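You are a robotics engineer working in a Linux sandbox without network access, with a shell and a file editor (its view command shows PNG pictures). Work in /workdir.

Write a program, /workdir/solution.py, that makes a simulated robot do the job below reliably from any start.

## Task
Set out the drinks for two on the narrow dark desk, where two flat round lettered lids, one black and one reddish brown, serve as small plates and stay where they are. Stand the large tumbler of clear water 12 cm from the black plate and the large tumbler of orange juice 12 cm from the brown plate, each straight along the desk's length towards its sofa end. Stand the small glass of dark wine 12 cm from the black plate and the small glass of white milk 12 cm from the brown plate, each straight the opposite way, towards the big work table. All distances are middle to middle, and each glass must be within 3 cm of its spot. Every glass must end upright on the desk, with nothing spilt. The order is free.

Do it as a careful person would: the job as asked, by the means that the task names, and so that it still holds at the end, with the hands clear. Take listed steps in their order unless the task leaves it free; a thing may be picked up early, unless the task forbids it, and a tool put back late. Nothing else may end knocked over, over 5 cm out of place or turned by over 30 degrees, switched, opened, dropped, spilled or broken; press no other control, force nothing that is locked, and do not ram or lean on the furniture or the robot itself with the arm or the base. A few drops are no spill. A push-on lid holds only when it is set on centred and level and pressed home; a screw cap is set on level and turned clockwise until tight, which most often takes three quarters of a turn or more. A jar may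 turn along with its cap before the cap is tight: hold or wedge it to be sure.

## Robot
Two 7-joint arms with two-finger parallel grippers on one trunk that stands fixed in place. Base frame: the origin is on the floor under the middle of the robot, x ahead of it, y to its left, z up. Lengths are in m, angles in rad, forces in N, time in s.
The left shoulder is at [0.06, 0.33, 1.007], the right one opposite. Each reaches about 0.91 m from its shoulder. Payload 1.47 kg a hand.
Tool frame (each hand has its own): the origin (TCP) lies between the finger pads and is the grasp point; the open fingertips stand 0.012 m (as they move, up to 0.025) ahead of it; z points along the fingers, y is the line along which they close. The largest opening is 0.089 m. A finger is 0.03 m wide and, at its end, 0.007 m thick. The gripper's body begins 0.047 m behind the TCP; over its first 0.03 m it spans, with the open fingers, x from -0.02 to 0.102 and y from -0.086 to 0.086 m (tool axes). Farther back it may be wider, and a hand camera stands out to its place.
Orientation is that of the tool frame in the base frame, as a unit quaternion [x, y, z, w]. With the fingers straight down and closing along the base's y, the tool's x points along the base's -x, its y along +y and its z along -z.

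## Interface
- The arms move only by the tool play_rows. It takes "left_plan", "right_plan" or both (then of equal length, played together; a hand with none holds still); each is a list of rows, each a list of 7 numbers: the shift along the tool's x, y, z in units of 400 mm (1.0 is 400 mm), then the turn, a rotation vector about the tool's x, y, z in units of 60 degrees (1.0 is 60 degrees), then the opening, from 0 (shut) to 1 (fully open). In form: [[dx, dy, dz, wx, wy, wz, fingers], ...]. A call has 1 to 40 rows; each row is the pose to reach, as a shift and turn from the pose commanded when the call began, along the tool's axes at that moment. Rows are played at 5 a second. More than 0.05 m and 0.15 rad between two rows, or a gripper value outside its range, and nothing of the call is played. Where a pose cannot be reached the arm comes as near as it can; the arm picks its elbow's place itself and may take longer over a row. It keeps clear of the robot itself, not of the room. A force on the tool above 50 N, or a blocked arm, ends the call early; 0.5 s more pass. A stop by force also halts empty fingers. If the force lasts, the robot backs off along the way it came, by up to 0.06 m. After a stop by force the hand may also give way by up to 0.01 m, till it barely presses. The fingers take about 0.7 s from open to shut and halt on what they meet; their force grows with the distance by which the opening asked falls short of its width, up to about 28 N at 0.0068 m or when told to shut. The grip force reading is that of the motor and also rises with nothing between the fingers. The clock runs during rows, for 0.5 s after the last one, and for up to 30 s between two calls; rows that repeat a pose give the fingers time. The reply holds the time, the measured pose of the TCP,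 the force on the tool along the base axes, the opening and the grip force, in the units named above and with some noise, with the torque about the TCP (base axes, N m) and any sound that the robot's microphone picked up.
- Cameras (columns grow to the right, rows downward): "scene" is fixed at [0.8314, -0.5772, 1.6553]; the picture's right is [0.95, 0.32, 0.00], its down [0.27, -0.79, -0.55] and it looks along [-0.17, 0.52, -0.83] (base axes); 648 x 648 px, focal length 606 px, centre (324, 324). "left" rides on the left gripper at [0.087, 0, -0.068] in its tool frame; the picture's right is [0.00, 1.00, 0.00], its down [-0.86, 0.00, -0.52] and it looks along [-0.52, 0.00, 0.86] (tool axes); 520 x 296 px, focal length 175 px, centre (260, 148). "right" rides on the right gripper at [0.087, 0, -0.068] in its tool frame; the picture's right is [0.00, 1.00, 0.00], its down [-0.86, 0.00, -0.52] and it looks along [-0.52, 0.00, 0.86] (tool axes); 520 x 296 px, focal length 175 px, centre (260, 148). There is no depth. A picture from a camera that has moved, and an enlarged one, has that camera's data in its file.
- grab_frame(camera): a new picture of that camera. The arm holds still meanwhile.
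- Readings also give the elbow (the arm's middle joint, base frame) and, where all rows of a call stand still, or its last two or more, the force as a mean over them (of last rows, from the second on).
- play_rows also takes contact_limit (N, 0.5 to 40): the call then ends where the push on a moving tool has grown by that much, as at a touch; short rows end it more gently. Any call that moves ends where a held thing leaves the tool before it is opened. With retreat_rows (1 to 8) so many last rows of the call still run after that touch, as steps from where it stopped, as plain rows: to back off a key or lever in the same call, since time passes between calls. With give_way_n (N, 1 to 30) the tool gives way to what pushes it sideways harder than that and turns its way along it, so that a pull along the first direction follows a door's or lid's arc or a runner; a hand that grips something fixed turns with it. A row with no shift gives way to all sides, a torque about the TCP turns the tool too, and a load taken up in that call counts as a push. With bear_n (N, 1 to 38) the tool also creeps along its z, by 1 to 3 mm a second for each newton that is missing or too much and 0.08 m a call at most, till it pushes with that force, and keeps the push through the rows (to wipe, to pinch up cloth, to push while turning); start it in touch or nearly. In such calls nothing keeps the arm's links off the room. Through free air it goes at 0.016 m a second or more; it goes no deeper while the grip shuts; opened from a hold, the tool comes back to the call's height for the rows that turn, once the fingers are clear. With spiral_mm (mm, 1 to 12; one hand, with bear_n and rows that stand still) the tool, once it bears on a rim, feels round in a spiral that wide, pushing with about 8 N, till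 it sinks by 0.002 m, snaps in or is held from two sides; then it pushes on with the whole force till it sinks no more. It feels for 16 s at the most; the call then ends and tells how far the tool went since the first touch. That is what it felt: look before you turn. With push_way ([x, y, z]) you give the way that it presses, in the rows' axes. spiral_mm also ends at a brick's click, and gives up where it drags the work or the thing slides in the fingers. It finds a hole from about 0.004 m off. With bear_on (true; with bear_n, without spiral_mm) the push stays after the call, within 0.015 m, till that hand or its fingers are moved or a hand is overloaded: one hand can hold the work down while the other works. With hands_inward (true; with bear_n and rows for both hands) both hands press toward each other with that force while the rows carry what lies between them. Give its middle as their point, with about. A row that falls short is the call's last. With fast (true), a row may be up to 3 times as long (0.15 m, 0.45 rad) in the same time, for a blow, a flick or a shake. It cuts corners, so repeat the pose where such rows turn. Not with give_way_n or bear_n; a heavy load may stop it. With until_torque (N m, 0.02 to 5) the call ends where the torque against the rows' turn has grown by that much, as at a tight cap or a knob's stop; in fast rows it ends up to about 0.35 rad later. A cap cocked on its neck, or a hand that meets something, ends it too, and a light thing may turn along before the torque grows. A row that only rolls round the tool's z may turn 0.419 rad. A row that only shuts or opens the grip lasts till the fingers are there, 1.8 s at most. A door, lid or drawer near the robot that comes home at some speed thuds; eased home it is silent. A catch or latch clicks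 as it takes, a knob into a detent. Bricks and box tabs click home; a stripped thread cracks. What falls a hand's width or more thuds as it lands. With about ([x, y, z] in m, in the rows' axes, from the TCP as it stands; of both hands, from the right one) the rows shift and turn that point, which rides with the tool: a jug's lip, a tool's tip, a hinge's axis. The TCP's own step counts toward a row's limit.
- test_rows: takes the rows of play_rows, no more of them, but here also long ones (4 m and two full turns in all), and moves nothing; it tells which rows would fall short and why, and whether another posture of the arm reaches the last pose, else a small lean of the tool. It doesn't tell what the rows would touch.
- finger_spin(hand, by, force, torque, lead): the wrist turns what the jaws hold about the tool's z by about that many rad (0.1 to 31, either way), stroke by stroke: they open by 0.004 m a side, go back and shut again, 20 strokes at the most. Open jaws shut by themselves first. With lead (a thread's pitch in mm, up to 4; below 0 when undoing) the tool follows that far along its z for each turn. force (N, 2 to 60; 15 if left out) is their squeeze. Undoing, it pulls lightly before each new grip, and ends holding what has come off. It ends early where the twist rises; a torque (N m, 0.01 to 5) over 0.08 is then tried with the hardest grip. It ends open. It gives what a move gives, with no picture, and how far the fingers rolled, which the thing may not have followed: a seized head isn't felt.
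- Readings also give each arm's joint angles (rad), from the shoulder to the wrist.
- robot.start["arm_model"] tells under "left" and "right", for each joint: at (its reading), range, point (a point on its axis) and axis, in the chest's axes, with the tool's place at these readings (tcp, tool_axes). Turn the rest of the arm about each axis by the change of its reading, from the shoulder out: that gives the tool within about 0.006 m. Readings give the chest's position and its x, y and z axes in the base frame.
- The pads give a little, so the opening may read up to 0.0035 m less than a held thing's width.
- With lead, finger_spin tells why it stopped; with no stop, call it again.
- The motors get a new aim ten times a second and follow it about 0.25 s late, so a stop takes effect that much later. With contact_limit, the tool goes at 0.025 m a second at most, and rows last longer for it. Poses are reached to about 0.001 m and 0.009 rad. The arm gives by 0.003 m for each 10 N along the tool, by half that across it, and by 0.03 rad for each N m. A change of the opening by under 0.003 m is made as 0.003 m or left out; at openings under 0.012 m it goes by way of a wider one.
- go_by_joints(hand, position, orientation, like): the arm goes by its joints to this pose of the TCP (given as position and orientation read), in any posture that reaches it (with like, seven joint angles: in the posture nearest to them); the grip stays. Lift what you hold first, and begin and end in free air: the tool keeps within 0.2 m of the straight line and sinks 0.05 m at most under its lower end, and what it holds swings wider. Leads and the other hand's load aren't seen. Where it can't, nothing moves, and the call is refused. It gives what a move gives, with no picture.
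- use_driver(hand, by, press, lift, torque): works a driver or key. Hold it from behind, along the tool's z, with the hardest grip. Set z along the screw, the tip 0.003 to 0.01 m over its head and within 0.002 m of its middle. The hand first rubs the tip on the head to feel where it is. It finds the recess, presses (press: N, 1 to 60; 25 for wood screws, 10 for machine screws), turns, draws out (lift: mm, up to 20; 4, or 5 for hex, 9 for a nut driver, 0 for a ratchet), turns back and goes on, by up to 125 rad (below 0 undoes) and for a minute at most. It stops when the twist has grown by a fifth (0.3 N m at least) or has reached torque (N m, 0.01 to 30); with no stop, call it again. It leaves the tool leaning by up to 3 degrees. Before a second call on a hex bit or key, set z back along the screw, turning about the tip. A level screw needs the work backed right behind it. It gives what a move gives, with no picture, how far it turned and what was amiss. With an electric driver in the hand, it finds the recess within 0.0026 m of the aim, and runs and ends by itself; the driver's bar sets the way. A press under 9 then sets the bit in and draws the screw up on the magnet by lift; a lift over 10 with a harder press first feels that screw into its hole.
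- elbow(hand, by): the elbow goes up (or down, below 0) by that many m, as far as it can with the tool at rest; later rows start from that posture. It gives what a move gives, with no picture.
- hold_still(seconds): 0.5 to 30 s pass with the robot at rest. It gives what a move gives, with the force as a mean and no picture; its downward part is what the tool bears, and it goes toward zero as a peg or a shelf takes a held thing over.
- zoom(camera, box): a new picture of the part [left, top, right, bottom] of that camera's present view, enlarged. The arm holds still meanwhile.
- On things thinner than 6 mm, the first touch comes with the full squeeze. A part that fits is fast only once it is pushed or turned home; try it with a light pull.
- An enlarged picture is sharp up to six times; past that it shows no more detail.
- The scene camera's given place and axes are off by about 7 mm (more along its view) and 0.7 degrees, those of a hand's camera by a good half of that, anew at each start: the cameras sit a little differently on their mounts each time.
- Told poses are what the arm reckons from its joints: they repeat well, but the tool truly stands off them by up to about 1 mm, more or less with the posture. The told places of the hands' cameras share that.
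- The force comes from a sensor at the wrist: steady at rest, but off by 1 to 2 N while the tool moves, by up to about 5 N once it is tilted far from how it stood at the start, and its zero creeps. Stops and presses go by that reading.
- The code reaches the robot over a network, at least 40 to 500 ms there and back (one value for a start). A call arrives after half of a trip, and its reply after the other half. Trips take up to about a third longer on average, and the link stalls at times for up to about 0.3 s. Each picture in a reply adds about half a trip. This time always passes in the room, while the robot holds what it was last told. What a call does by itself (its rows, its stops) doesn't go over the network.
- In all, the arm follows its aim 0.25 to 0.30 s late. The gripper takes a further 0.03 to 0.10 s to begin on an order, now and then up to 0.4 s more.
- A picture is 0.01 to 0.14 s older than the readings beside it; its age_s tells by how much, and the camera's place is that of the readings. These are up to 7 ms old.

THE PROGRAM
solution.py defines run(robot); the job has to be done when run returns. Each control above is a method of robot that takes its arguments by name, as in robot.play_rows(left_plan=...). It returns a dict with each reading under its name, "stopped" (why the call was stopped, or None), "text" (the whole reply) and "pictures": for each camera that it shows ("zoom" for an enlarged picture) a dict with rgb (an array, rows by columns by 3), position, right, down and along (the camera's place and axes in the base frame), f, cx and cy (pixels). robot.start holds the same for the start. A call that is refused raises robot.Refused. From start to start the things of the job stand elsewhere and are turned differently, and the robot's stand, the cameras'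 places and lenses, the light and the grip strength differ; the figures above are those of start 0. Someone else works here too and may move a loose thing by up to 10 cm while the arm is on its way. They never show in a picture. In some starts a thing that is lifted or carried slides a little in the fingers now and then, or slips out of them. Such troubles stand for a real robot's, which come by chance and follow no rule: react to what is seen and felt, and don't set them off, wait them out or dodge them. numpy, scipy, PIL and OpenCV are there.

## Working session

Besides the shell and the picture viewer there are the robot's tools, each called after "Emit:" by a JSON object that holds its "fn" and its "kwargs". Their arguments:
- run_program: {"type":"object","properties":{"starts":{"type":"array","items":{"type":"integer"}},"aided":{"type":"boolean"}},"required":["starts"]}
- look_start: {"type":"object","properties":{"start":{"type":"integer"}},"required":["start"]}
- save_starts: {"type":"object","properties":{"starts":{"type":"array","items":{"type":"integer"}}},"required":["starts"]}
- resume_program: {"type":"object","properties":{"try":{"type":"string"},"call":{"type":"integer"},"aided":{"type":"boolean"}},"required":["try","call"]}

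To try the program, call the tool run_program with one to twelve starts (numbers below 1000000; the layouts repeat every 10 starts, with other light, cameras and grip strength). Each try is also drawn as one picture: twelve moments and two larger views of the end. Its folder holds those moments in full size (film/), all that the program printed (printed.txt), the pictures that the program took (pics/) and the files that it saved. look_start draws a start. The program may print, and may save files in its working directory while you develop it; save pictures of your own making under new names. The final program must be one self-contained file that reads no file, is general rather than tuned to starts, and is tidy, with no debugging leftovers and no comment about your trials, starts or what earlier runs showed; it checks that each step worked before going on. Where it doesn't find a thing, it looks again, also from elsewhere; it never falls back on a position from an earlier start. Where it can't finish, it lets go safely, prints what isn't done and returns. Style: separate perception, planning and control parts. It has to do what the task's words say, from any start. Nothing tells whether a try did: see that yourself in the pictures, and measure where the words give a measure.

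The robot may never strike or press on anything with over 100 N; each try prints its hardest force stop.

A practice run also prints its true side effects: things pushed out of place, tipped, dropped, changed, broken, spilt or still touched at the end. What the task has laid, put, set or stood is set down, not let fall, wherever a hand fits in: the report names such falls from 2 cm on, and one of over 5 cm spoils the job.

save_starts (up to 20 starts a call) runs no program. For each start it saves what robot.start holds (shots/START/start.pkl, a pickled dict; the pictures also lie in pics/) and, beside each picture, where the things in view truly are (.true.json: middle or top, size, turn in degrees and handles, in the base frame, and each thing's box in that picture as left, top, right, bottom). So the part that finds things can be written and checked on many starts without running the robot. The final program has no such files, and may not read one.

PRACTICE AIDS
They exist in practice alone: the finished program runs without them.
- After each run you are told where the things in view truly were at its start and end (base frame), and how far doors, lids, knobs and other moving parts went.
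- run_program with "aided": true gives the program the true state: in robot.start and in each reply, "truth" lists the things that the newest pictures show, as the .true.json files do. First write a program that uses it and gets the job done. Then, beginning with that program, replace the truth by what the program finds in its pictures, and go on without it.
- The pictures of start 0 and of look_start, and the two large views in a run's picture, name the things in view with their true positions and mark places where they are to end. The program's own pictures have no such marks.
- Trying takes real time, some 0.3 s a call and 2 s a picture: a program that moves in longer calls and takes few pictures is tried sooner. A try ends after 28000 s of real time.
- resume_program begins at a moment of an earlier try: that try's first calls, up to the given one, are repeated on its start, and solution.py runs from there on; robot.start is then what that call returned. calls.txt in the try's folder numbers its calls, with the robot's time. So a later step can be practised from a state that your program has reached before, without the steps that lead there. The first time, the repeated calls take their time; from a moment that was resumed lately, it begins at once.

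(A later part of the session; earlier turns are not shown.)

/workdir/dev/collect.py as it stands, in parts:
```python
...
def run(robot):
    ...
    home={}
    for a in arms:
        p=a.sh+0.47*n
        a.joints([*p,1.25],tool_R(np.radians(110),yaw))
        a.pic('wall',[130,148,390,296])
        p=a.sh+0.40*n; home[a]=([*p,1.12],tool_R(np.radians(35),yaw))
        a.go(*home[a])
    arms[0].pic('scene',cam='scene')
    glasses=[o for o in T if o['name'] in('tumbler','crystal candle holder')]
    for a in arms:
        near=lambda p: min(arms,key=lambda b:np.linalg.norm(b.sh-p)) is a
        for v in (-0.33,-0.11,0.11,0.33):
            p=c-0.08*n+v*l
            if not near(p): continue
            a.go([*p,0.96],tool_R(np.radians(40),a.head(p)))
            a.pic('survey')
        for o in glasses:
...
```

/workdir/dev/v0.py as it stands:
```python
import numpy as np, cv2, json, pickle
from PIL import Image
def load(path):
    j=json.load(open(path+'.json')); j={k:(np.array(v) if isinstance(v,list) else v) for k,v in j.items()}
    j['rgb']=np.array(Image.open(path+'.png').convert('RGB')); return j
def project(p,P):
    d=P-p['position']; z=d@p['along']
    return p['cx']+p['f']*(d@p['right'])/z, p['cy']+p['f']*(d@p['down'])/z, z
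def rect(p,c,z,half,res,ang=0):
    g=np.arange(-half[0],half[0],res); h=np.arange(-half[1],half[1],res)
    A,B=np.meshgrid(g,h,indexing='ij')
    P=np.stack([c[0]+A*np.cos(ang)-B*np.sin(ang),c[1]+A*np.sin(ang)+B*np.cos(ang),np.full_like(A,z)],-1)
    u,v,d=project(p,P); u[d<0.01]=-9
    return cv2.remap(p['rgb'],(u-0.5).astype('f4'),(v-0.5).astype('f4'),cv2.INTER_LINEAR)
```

View /workdir/dev/a.png

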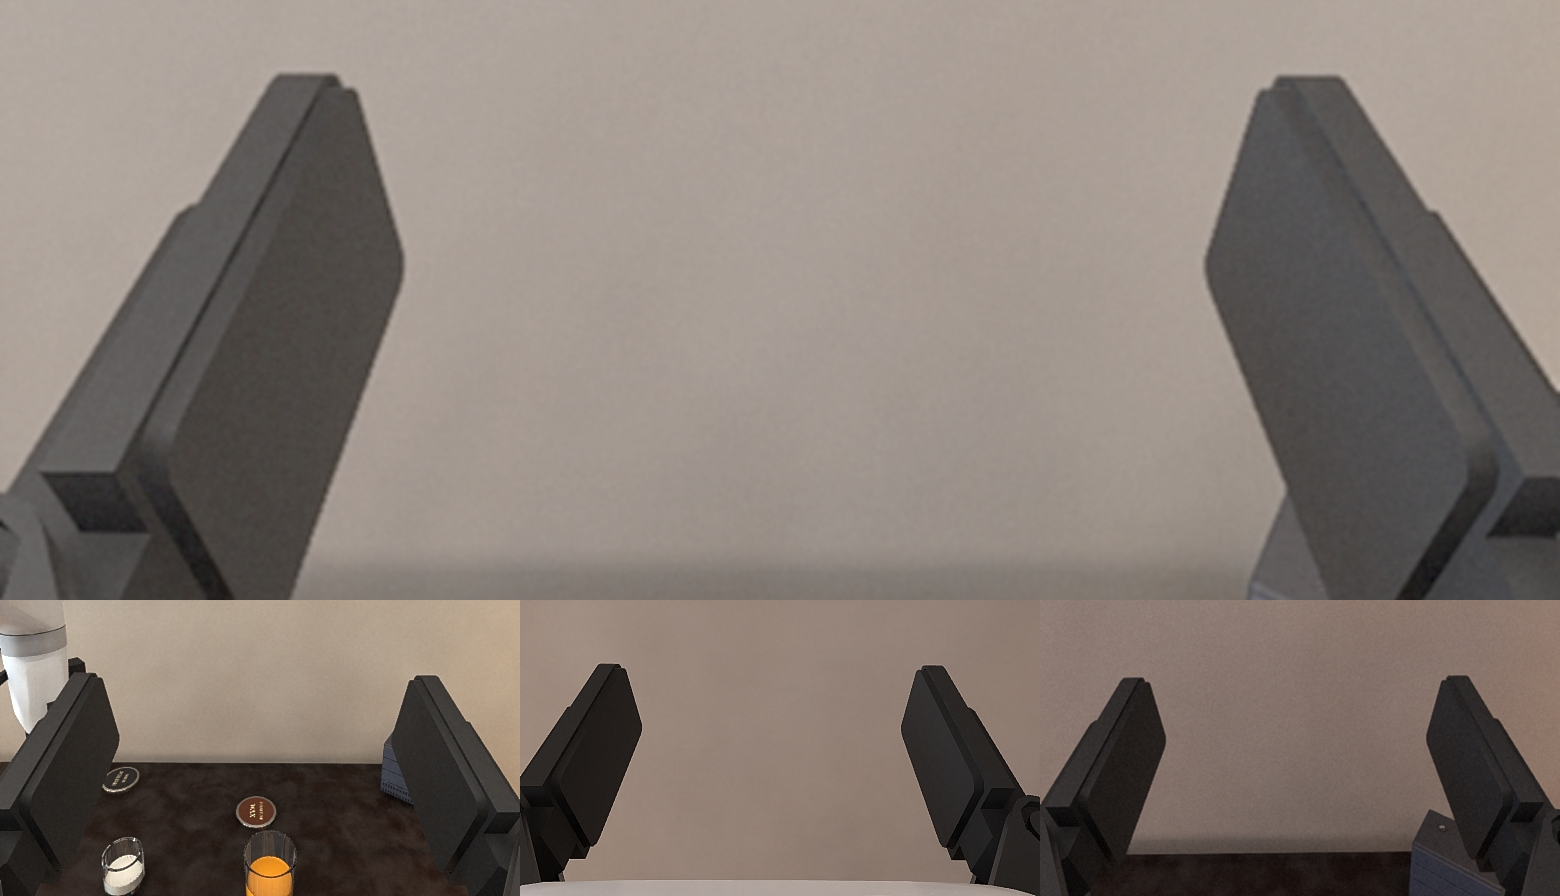

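View /workdir/dev/b.png

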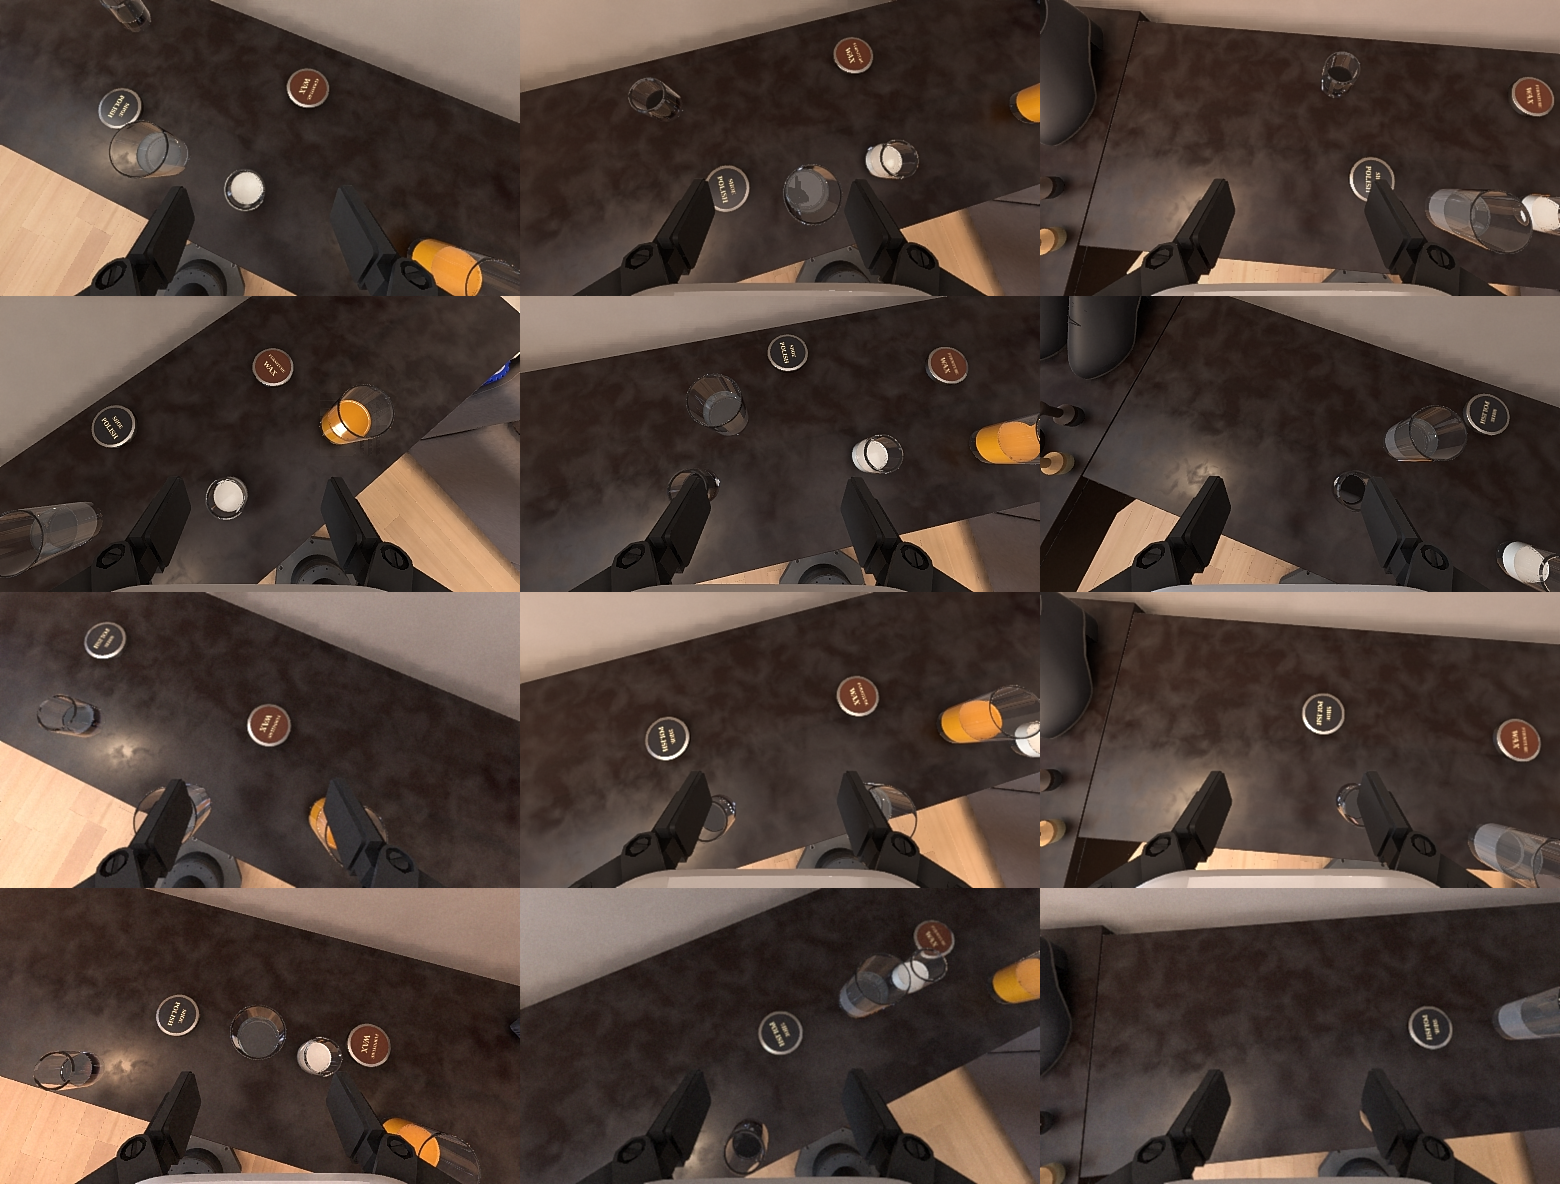

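```bash
cd /workdir; cat > dev/e1.py <<'EOF'
import sys; sys.path.insert(0,'dev')
from v0 import *
L=[pickle.load(open(f'runs/007_start{i}/log.pkl','rb')) for i in range(10)]
def ring_score(im,res,r0,r1,k=2.0,sig=1.0):
    g=np.log(cv2.cvtColor(im,cv2.COLOR_RGB2GRAY).astype('f4')+15)
    g=cv2.GaussianBlur(g,(0,0),sig)
    ga,gb=np.gradient(g); m2=ga*ga+gb*gb; e=k*k*np.median(m2[m2>0])
    c=(ga*ga-gb*gb)/(m2+e); s=2*ga*gb/(m2+e)
    n=int(r1/res)+2; A,B=np.mgrid[-n:n+1,-n:n+1]*res; r=np.hypot(A,B)
    w=np.clip((r-r0)/res+.5,0,1)*np.clip((r1-r)/res+.5,0,1); w/=w.sum(); ph=2*np.arctan2(B,A)
    return cv2.filter2D(c,-1,(w*np.cos(ph)).astype('f4'))+cv2.filter2D(s,-1,(w*np.sin(ph)).astype('f4'))
tiles=[];prof={}
for i,l in enumerate(L):
  for e in l:
    if e['tag']!='prez': continue
    o=e['target']; big=o['name']=='tumbler'; z=o['foot_top_z'][1]; res=0.0004
    im=rect(e['pic'],o['centre'],z,(0.06,0.06),res)
    best=max(((ring_score(im,res,r-0.0018,r+0.0018),r) for r in (np.arange(0.035,0.0421,0.0005) if big else np.arange(0.024,0.032,0.0005))),key=lambda t:t[0][110:190,110:190].max())
    S=best[0][110:190,110:190]; a,b=np.unravel_index(S.argmax(),S.shape)
    print(i,e['cam'],o['name'][:4],round(best[1],4),round(S.max(),2),(np.array([a,b])-40)*0.4)
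    if i in(1,2,5,6):
        t=(255*(im/255.)**0.6).astype('u1'); cv2.circle(t,(int(b+110),int(a+110)),2,(0,255,0),-1); tiles.append(t)
Image.fromarray(np.vstack([np.hstack(tiles[i:i+4]) for i in range(0,16,4)])).save('dev/a.png')
EOF
python3 dev/e1.py | column -c 200
```

```text
bash: column: command not found
Exception ignored on flushing sys.stdout:
BrokenPipeError: [Errno 32] Broken pipe
```

View /workdir/dev/a.png

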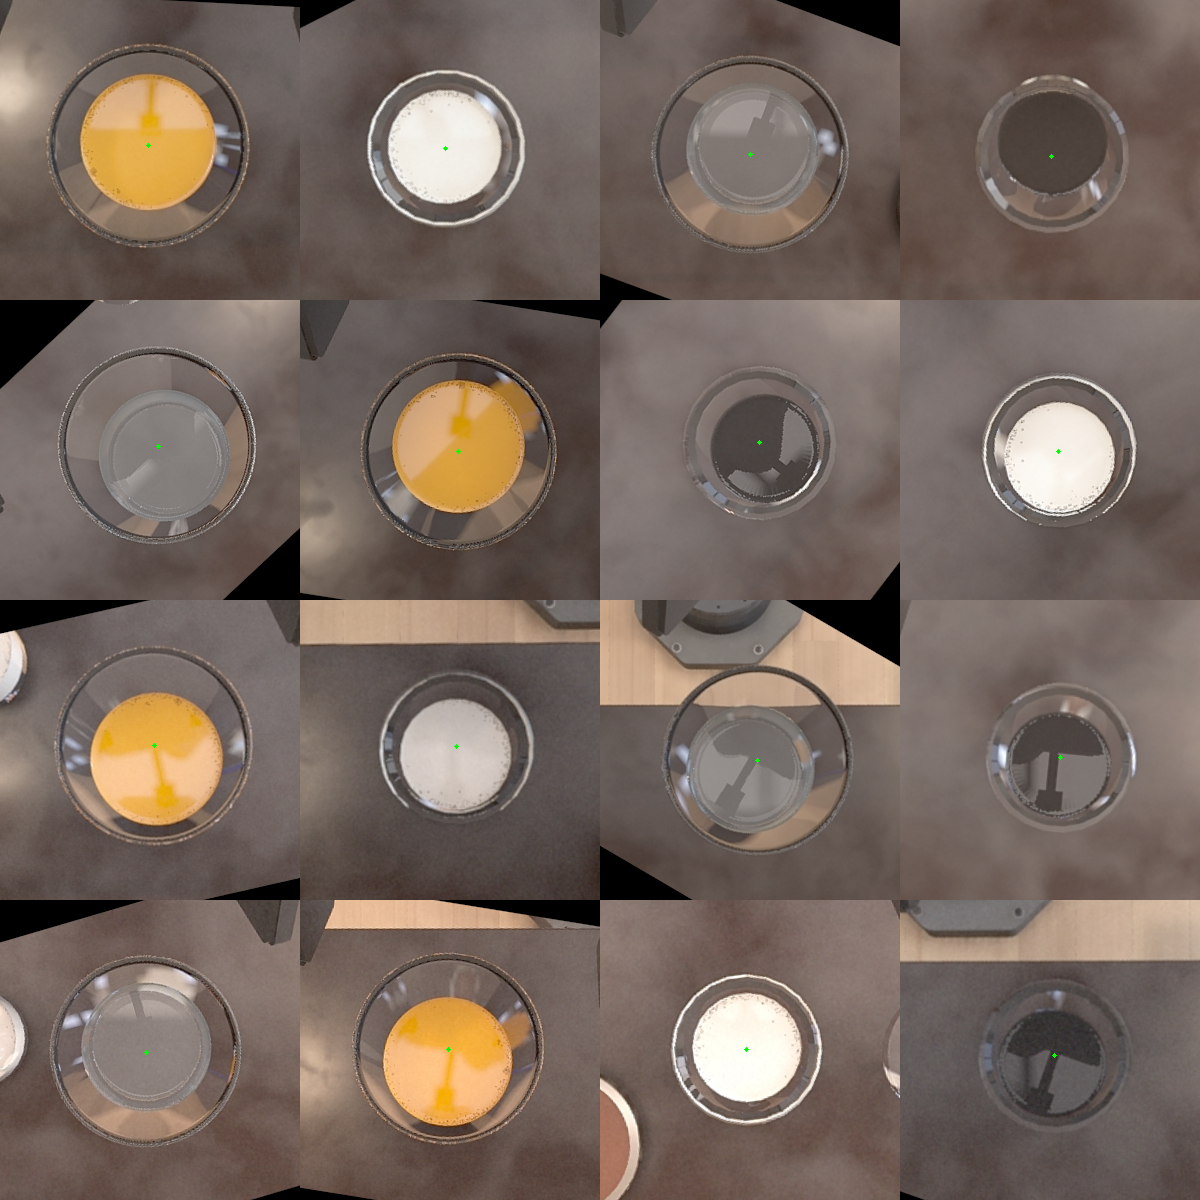

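```bash
cd /workdir; cat > dev/e2.py <<'EOF'
import sys; sys.path.insert(0,'dev')
from v0 import *
from scipy.optimize import least_squares
from scipy.spatial.transform import Rotation as Rot
exec(open('dev/e1.py').read().split('tiles=[]')[0])
def sub(S,a,b):
    f=lambda m,c,p:(m-p)/(2*(m-2*c+p))
    return a+f(S[a-1,b],S[a,b],S[a+1,b]), b+f(S[a,b-1],S[a,b],S[a,b+1])
obs=[]
for i,l in enumerate(L):
  lids={o['name']:o for e in l for o in e['truth'] if 'lid' in o['name'] and 'tin lid' in o['name']}
  if i<10: print(i,{k:v['centre'] for k,v in lids.items()})
  for e in l:
    if e['tag'] not in('prez','survey','pre'): continue
    things=[e['target']] if e['tag']=='prez' else [o for o in e['truth'] if o['name'] in('tumbler','crystal candle holder','wax tin lid','polish tin lid')]
    for o in things:
        kind={'tumb':0,'crys':1}.get(o['name'][:4],2); z=[0.832,0.798,0.748][kind]; res=0.0005
        r0=[0.0385,0.0285,0.0375][kind]; hw=[0.0018,0.002,0.004][kind]
        u,v,d=project(e['pic'],np.array([*o['centre'][:2],z])); m=e['pic']['f']*0.045/d
        if e['tag']!='prez' and not(m<u<520-m and m<v<175-m and abs(u-260)<190): continue
        im=rect(e['pic'],o['centre'],z,(0.06,0.06),res)
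        rs=np.arange(r0-0.003,r0+0.0031,0.0005)
        Ss=[ring_score(im,res,r-hw,r+hw,sig=1.2)[90:150,90:150] for r in rs]; k=int(np.argmax([S.max() for S in Ss])); S=Ss[k]
        a,b=np.unravel_index(S.argmax(),S.shape)
        if not(0<a<59 and 0<b<59 and 0<k<len(rs)-1) or S.max()<0.3: continue
        m3=[Ss[j].max() for j in(k-1,k,k+1)]; r=rs[k]+0.0005*(m3[0]-m3[2])/(2*(m3[0]-2*m3[1]+m3[2]))
        a,b=sub(S,a,b); c=np.array(o['centre'][:2])+(np.array([a,b])-30)*res
        obs.append(dict(i=i,cam=e['cam'],tag=e['tag'],kind=kind,z=z,c=c,r=r,true=np.array(o['centre'][:2]),pos=e['pic']['position'],R=e['pose'][1],s=S.max()))
pickle.dump(obs,open('dev/obs.pkl','wb'))
keys=sorted({(o['i'],o['cam']) for o in obs}); keys=[k for k in keys if sum((o['i'],o['cam'])==k for o in obs)>3]
obs=[o for o in obs if (o['i'],o['cam']) in keys]
def corr(o,x):
    pos=o['pos']+o['R']@x[:3]; d=o['R']@Rot.from_rotvec(x[3:]).as_matrix()@o['R'].T@(np.array([*o['c'],o['z']])-o['pos'])
    t=(o['z']-pos[2])/d[2]; return (pos+t*d)[:2], o['r']*t
def res(X):
    out=[]
    for o in obs:
        x=X[4+6*keys.index((o['i'],o['cam'])):][:6]; c,r=corr(o,x); w=1/0.0007 if o['tag']=='prez' else 1/0.0015
        out+=[*((c-o['true'])*w),(r-X[o['kind']])/(0.0002 if o['tag']=='prez' else 0.0008)]
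    return np.r_[out,(X[4:].reshape(-1,6)/[.004,.004,.004,.005,.005,.005]).ravel()]
X=least_squares(res,np.r_[0.0385,0.0285,0.0375,0,np.zeros(6*len(keys))],loss='soft_l1',x_scale=0.001).x
print('radii',X[:3]); r=res(X)[:3*len(obs)].reshape(-1,3); print(len(obs),np.sqrt((r**2).mean(0)))
cal={k:X[4+6*j:][:6] for j,k in enumerate(keys)}
print('sd',np.std(list(cal.values()),0).round(4),'mean',np.mean(list(cal.values()),0).round(4))
pickle.dump(cal,open('dev/cal.pkl','wb'))
EOF
python3 dev/e2.py
```

```text
0 {'wax tin lid': [0.84, -0.297, 0.744], 'polish tin lid': [0.821, 0.287, 0.744]}
1 {'polish tin lid': [0.674, 0.251, 0.744], 'wax tin lid': [0.863, -0.061, 0.744]}
2 {'polish tin lid': [0.611, 0.662, 0.744], 'wax tin lid': [0.766, 0.376, 0.744]}
3 {'wax tin lid': [0.679, -0.236, 0.744], 'polish tin lid': [0.793, 0.217, 0.744]}
4 {'wax tin lid': [0.833, -0.231, 0.744], 'polish tin lid': [0.906, 0.253, 0.744]}
5 {'polish tin lid': [0.775, 0.338, 0.744], 'wax tin lid': [0.753, -0.035, 0.744]}
6 {'polish tin lid': [0.716, 0.023, 0.744], 'wax tin lid': [0.761, -0.343, 0.744]}
7 {'wax tin lid': [0.772, -0.224, 0.744], 'polish tin lid': [0.831, 0.347, 0.744]}
8 {'wax tin lid': [0.742, -0.297, 0.744], 'polish tin lid': [0.878, 0.249, 0.744]}
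9 {'wax tin lid': [0.781, -0.1, 0.744], 'polish tin lid': [0.87, 0.202, 0.744]}
radii [0.03782685 0.02988162 0.03884792]
101 [0.82188878 0.9560432  1.79478692]
sd [0.0025 0.0022 0.0032 0.0032 0.0027 0.0029] mean [-0.0006  0.0007 -0.0011  0.0001 -0.0007 -0.0004]
```

```bash
cd /workdir; cat > dev/e3.py <<'EOF'
import sys; sys.path.insert(0,'dev')
from v0 import *
from scipy.optimize import least_squares
from scipy.spatial.transform import Rotation as Rot
L=[pickle.load(open(f'runs/007_start{i}/log.pkl','rb')) for i in range(10)]
cal=pickle.load(open('dev/cal.pkl','rb')); obs=pickle.load(open('dev/obs.pkl','rb'))
def feats(p):
    g=cv2.GaussianBlur(cv2.cvtColor(p['rgb'],cv2.COLOR_RGB2GRAY).astype('f4'),(0,0),0.7)
    K=4; g=cv2.resize(g,None,fx=K,fy=K,interpolation=cv2.INTER_LINEAR); f=p['f']*K; cx=p['cx']*K; cy=p['cy']*K
    out=[]
    for s in(-1,1):
        u0,u1=sorted((int(cx+s*0.28*f),int(cx+s*0.56*f))); v0,v1=int(cy+0.12*f),int(cy+0.45*f)
        w=g[v0:v1,u0:u1]; thr=(np.median(w[:int(0.02*f)])+np.percentile(w,15))/2
        n,lab,st,_=cv2.connectedComponentsWithStats((w<thr).astype('u1')); m=lab==1+np.argmax(st[1:,4])
        top=np.argmax(m.sum(1)>0.02*f); row=np.flatnonzero(m[top+int(0.012*f)])
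        cols=np.flatnonzero(m[top:top+int(0.2*f)].any(0)); inner=cols[-1]+1 if s<0 else cols[0]
        out.append([(u0+row.mean()+.5-cx)/f,(v0+top-cy)/f,(u0+inner-cx)/f])
    return np.array(out)
D=[]
for i,l in enumerate(L):
    for e in l:
        if e['tag']=='wall' and (i,e['cam']) in cal:
            P,R=e['pose']; p=e['pic']
            D.append(dict(k=(i,e['cam']),F=feats(p),pos=R.T@(p['position']-P),ax=R.T@np.column_stack([p['right'],p['down'],p['along']])))
print(np.mean([d['pos'] for d in D],0),np.mean([d['ax'] for d in D],0).round(4))
def pred(d,x,M):
    ax=Rot.from_rotvec(x[3:]).as_matrix()@d['ax']; o=[]
    for s in(-1,1):
        a=(M[:3]*[1,s,1]-d['pos']-x[:3])@ax; b=(M[3:]*[1,s,1]-d['pos']-x[:3])@ax
        o.append([a[0]/a[2],a[1]/a[2],b[0]/b[2]])
    return np.array(o)
M0=np.array([0.015,0.049,0.012,-0.013,0.0445,0.010])
M=least_squares(lambda M:np.r_[np.ravel([pred(d,cal[d['k']],M)-d['F'] for d in D])/0.005,(M-M0)/[.002,.002,.002,.0005,.0002,.002]],M0,x_scale=.001,loss='soft_l1').x
print('M',M.round(5))
def corr(o,x):
    pos=o['pos']+o['R']@x[:3]; d=o['R']@Rot.from_rotvec(x[3:]).as_matrix()@o['R'].T@(np.array([*o['c'],o['z']])-o['pos'])
    t=(o['z']-pos[2])/d[2]; return (pos+t*d)[:2], o['r']*t
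E=[];E0=[];E2=[]
for d in D:
    r=least_squares(lambda x:np.r_[(pred(d,x,M)-d['F']).ravel()/0.001,x/[.003,.003,.003,.003,.003,.003]],np.zeros(6),x_scale=.001); x=r.x
    es=[]
    for o in obs:
        if (o['i'],o['cam'])==d['k']:
            y=o['R'][:2,1]; h=np.array([-y[1],y[0]]); c,rr=corr(o,x); e=c-o['true']; e0=o['c']-o['true']
            if o['tag']=='prez': E.append([e@h,e@y,rr-[0.0378,0.0299][o['kind']]]); E0.append([e0@h,e0@y]); es.append(np.round([e@h*1e3,e@y*1e3],1).tolist())
            else: E2.append([e@h,e@y])
    print(d['k'],(x[:3]*1e3).round(1),(cal[d['k']][:3]*1e3).round(1),'res',np.abs(r.fun[:6]).max().round(2),es)
for e in(E0,E,E2): print(np.mean(e,0).round(4),np.std(e,0).round(4),np.abs(e).max(0).round(4))
EOF
python3 dev/e3.py
```

```text
[ 8.73133337e-02 -1.59058062e-05 -6.76701005e-02] [[-2.000e-04 -8.558e-01 -5.174e-01]
 [ 1.000e+00 -1.000e-04 -1.000e-04]
 [ 1.000e-04 -5.174e-01  8.558e-01]]
M [ 0.0147   0.04985  0.01199 -0.013    0.04452  0.00993]
(0, 'left') [-2.8  0.7  4.6] [-0.5  1.5  4. ] res 0.47 [[-1.6, -0.1], [-1.7, -0.5], [-1.3, -1.3]]
(1, 'right') [-0.3 -0.5  3.2] [ 0.5 -0.8  2.6] res 0.7 [[-0.5, 0.5], [-0.1, 0.9]]
(1, 'left') [-0.5  0.4 -2.6] [-0.3 -0.3 -2.9] res 0.82 [[-0.3, 0.0], [0.5, 0.1]]
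(2, 'left') [-0.2  3.1 -2.1] [ 0.2  3.1 -1.4] res 0.64 [[-0.3, -0.2], [-1.5, -0.9], [-0.5, -0.2]]
(3, 'right') [-2.1  0.3 -4.4] [-2.2  1.7 -1.4] res 1.02 [[-1.0, -0.7], [-1.9, -0.7], [-1.0, -0.2]]
(3, 'left') [-2.7  2.  -5.7] [-2.1  2.4 -6. ] res 0.37 [[0.2, -0.3]]
(4, 'right') [-5.  -2.  -0.1] [-4.9 -1.8 -1.2] res 1.5 [[0.1, -0.2], [-0.2, 0.2], [0.4, 0.2]]
(4, 'left') [-1.1  1.2  1.3] [-1.   0.5  1.4] res 0.49 [[-0.2, 0.8]]
(5, 'right') [ 2.8  2.1 -0.5] [1.6 1.  0.1] res 0.92 [[0.5, 0.4], [1.3, 0.1]]
(5, 'left') [ 2.7  4.1 -6.5] [ 2.5  4.  -6. ] res 0.78 [[0.5, -0.3], [1.5, -0.1]]
(6, 'right') [ 4.9 -2.2 -5.7] [ 3.3 -1.9 -4.5] res 1.26 [[1.6, -0.1], [0.3, -0.7], [0.6, -0.2]]
(6, 'left') [-0.1  3.1 -2. ] [ 0.8  2.  -5.1] res 1.0 [[1.3, 1.8]]
(7, 'left') [1.7 4.6 0.1] [0.5 5.  1.2] res 0.15 [[0.5, -0.4], [0.2, -0.1], [-0.2, -3.4]]
(8, 'right') [-4.7 -3.5 -1.8] [-4.8 -3.1 -1.3] res 0.97 [[-0.4, -0.4], [0.4, -0.8], [-0.5, -0.3]]
(9, 'right') [-4.4 -0.9  4.6] [-4.7 -0.7  4.5] res 0.2 [[-0.1, -0.1], [-0.1, 0.9]]
(9, 'left') [ 0.9 -1.1 -0.7] [ 1.4 -0.9 -1.5] res 1.0 [[0.1, -0.4], [-0.3, 0.3]]
[ 0.0011 -0.0007] [0.0024 0.0027] [0.0056 0.008 ]
[-0.0001 -0.0002  0.    ] [0.0008 0.0008 0.0006] [0.0019 0.0034 0.0024]
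[-0.0001 -0.0001] [0.0023 0.0017] [0.0128 0.0072]
```

```bash
cd /workdir; cat > dev/e4.py <<'EOF'
import sys; sys.path.insert(0,'dev')
from v0 import *
from lib0 import tool_R
from scipy.spatial.transform import Rotation as Rot
import itertools
w=0.0445
B=[((-.015,.015),(w,w+.010),(-.015,.013)),((-.016,.016),(w,w+.020),(-.035,-.015)),((-.02,.02),(.02,w+.030),(-.05,-.035)),((-.02,.02),(0,.086),(-.085,-.047)),
((-.038,.038),(0,.056),(-.15,-.075)),((-.06,-.03),(0,.02),(-.13,-.08)),((.07,.104),(0,.018),(-.095,-.047)),((-.042,.042),(0,.042),(-.29,-.15)),((-.125,0),(0,.06),(-.295,-.20))]
def draw(p,P,R,shift=np.zeros(3),k=1):
    im=cv2.resize((255*(p['rgb']/255.)**0.7).astype('u1'),None,fx=k,fy=k,interpolation=cv2.INTER_CUBIC)
    for j,b in enumerate(B):
        for s in ((1,-1) if b[1][0]>0 else (0,)):
            ys=(-b[1][1],b[1][1]) if s==0 else (s*b[1][0],s*b[1][1])
            C=np.array(list(itertools.product(b[0],ys,b[2]))); u,v,_=project(p,P+shift+C@R.T)
            for a,c in itertools.combinations(range(8),2):
                if bin(a^c).count('1')==1: cv2.line(im,(int(u[a]*k),int(v[a]*k)),(int(u[c]*k),int(v[c]*k)),(255,0,0) if j==5 else (0,200,0),1)
    return im
d='runs/002_start0/pics/'
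a=draw(load(d+'001_zoom'),np.array([0.4269,-0.1801,1.0099]),Rot.from_quat([0.001,1,-0.001,0]).as_matrix())
s=pickle.load(open('shots/6/start.pkl','rb')); p=s['pictures']['scene']
b=draw(p,np.array(s['right_position']),Rot.from_quat(s['right_orientation']).as_matrix(),k=2)[100:748,:648]
A,Bl=pickle.load(open('runs/004_start7/poses.pkl','rb'))
c=draw(load('runs/004_start7/pics/014_zoom'),np.array(A['left_position']),Rot.from_quat(A['left_orientation']).as_matrix(),k=2.19)[:648,100:748]
Image.fromarray(np.hstack([a,b,c])).save('dev/a.png')
EOF
python3 dev/e4.py
```

```text
(no output)
```

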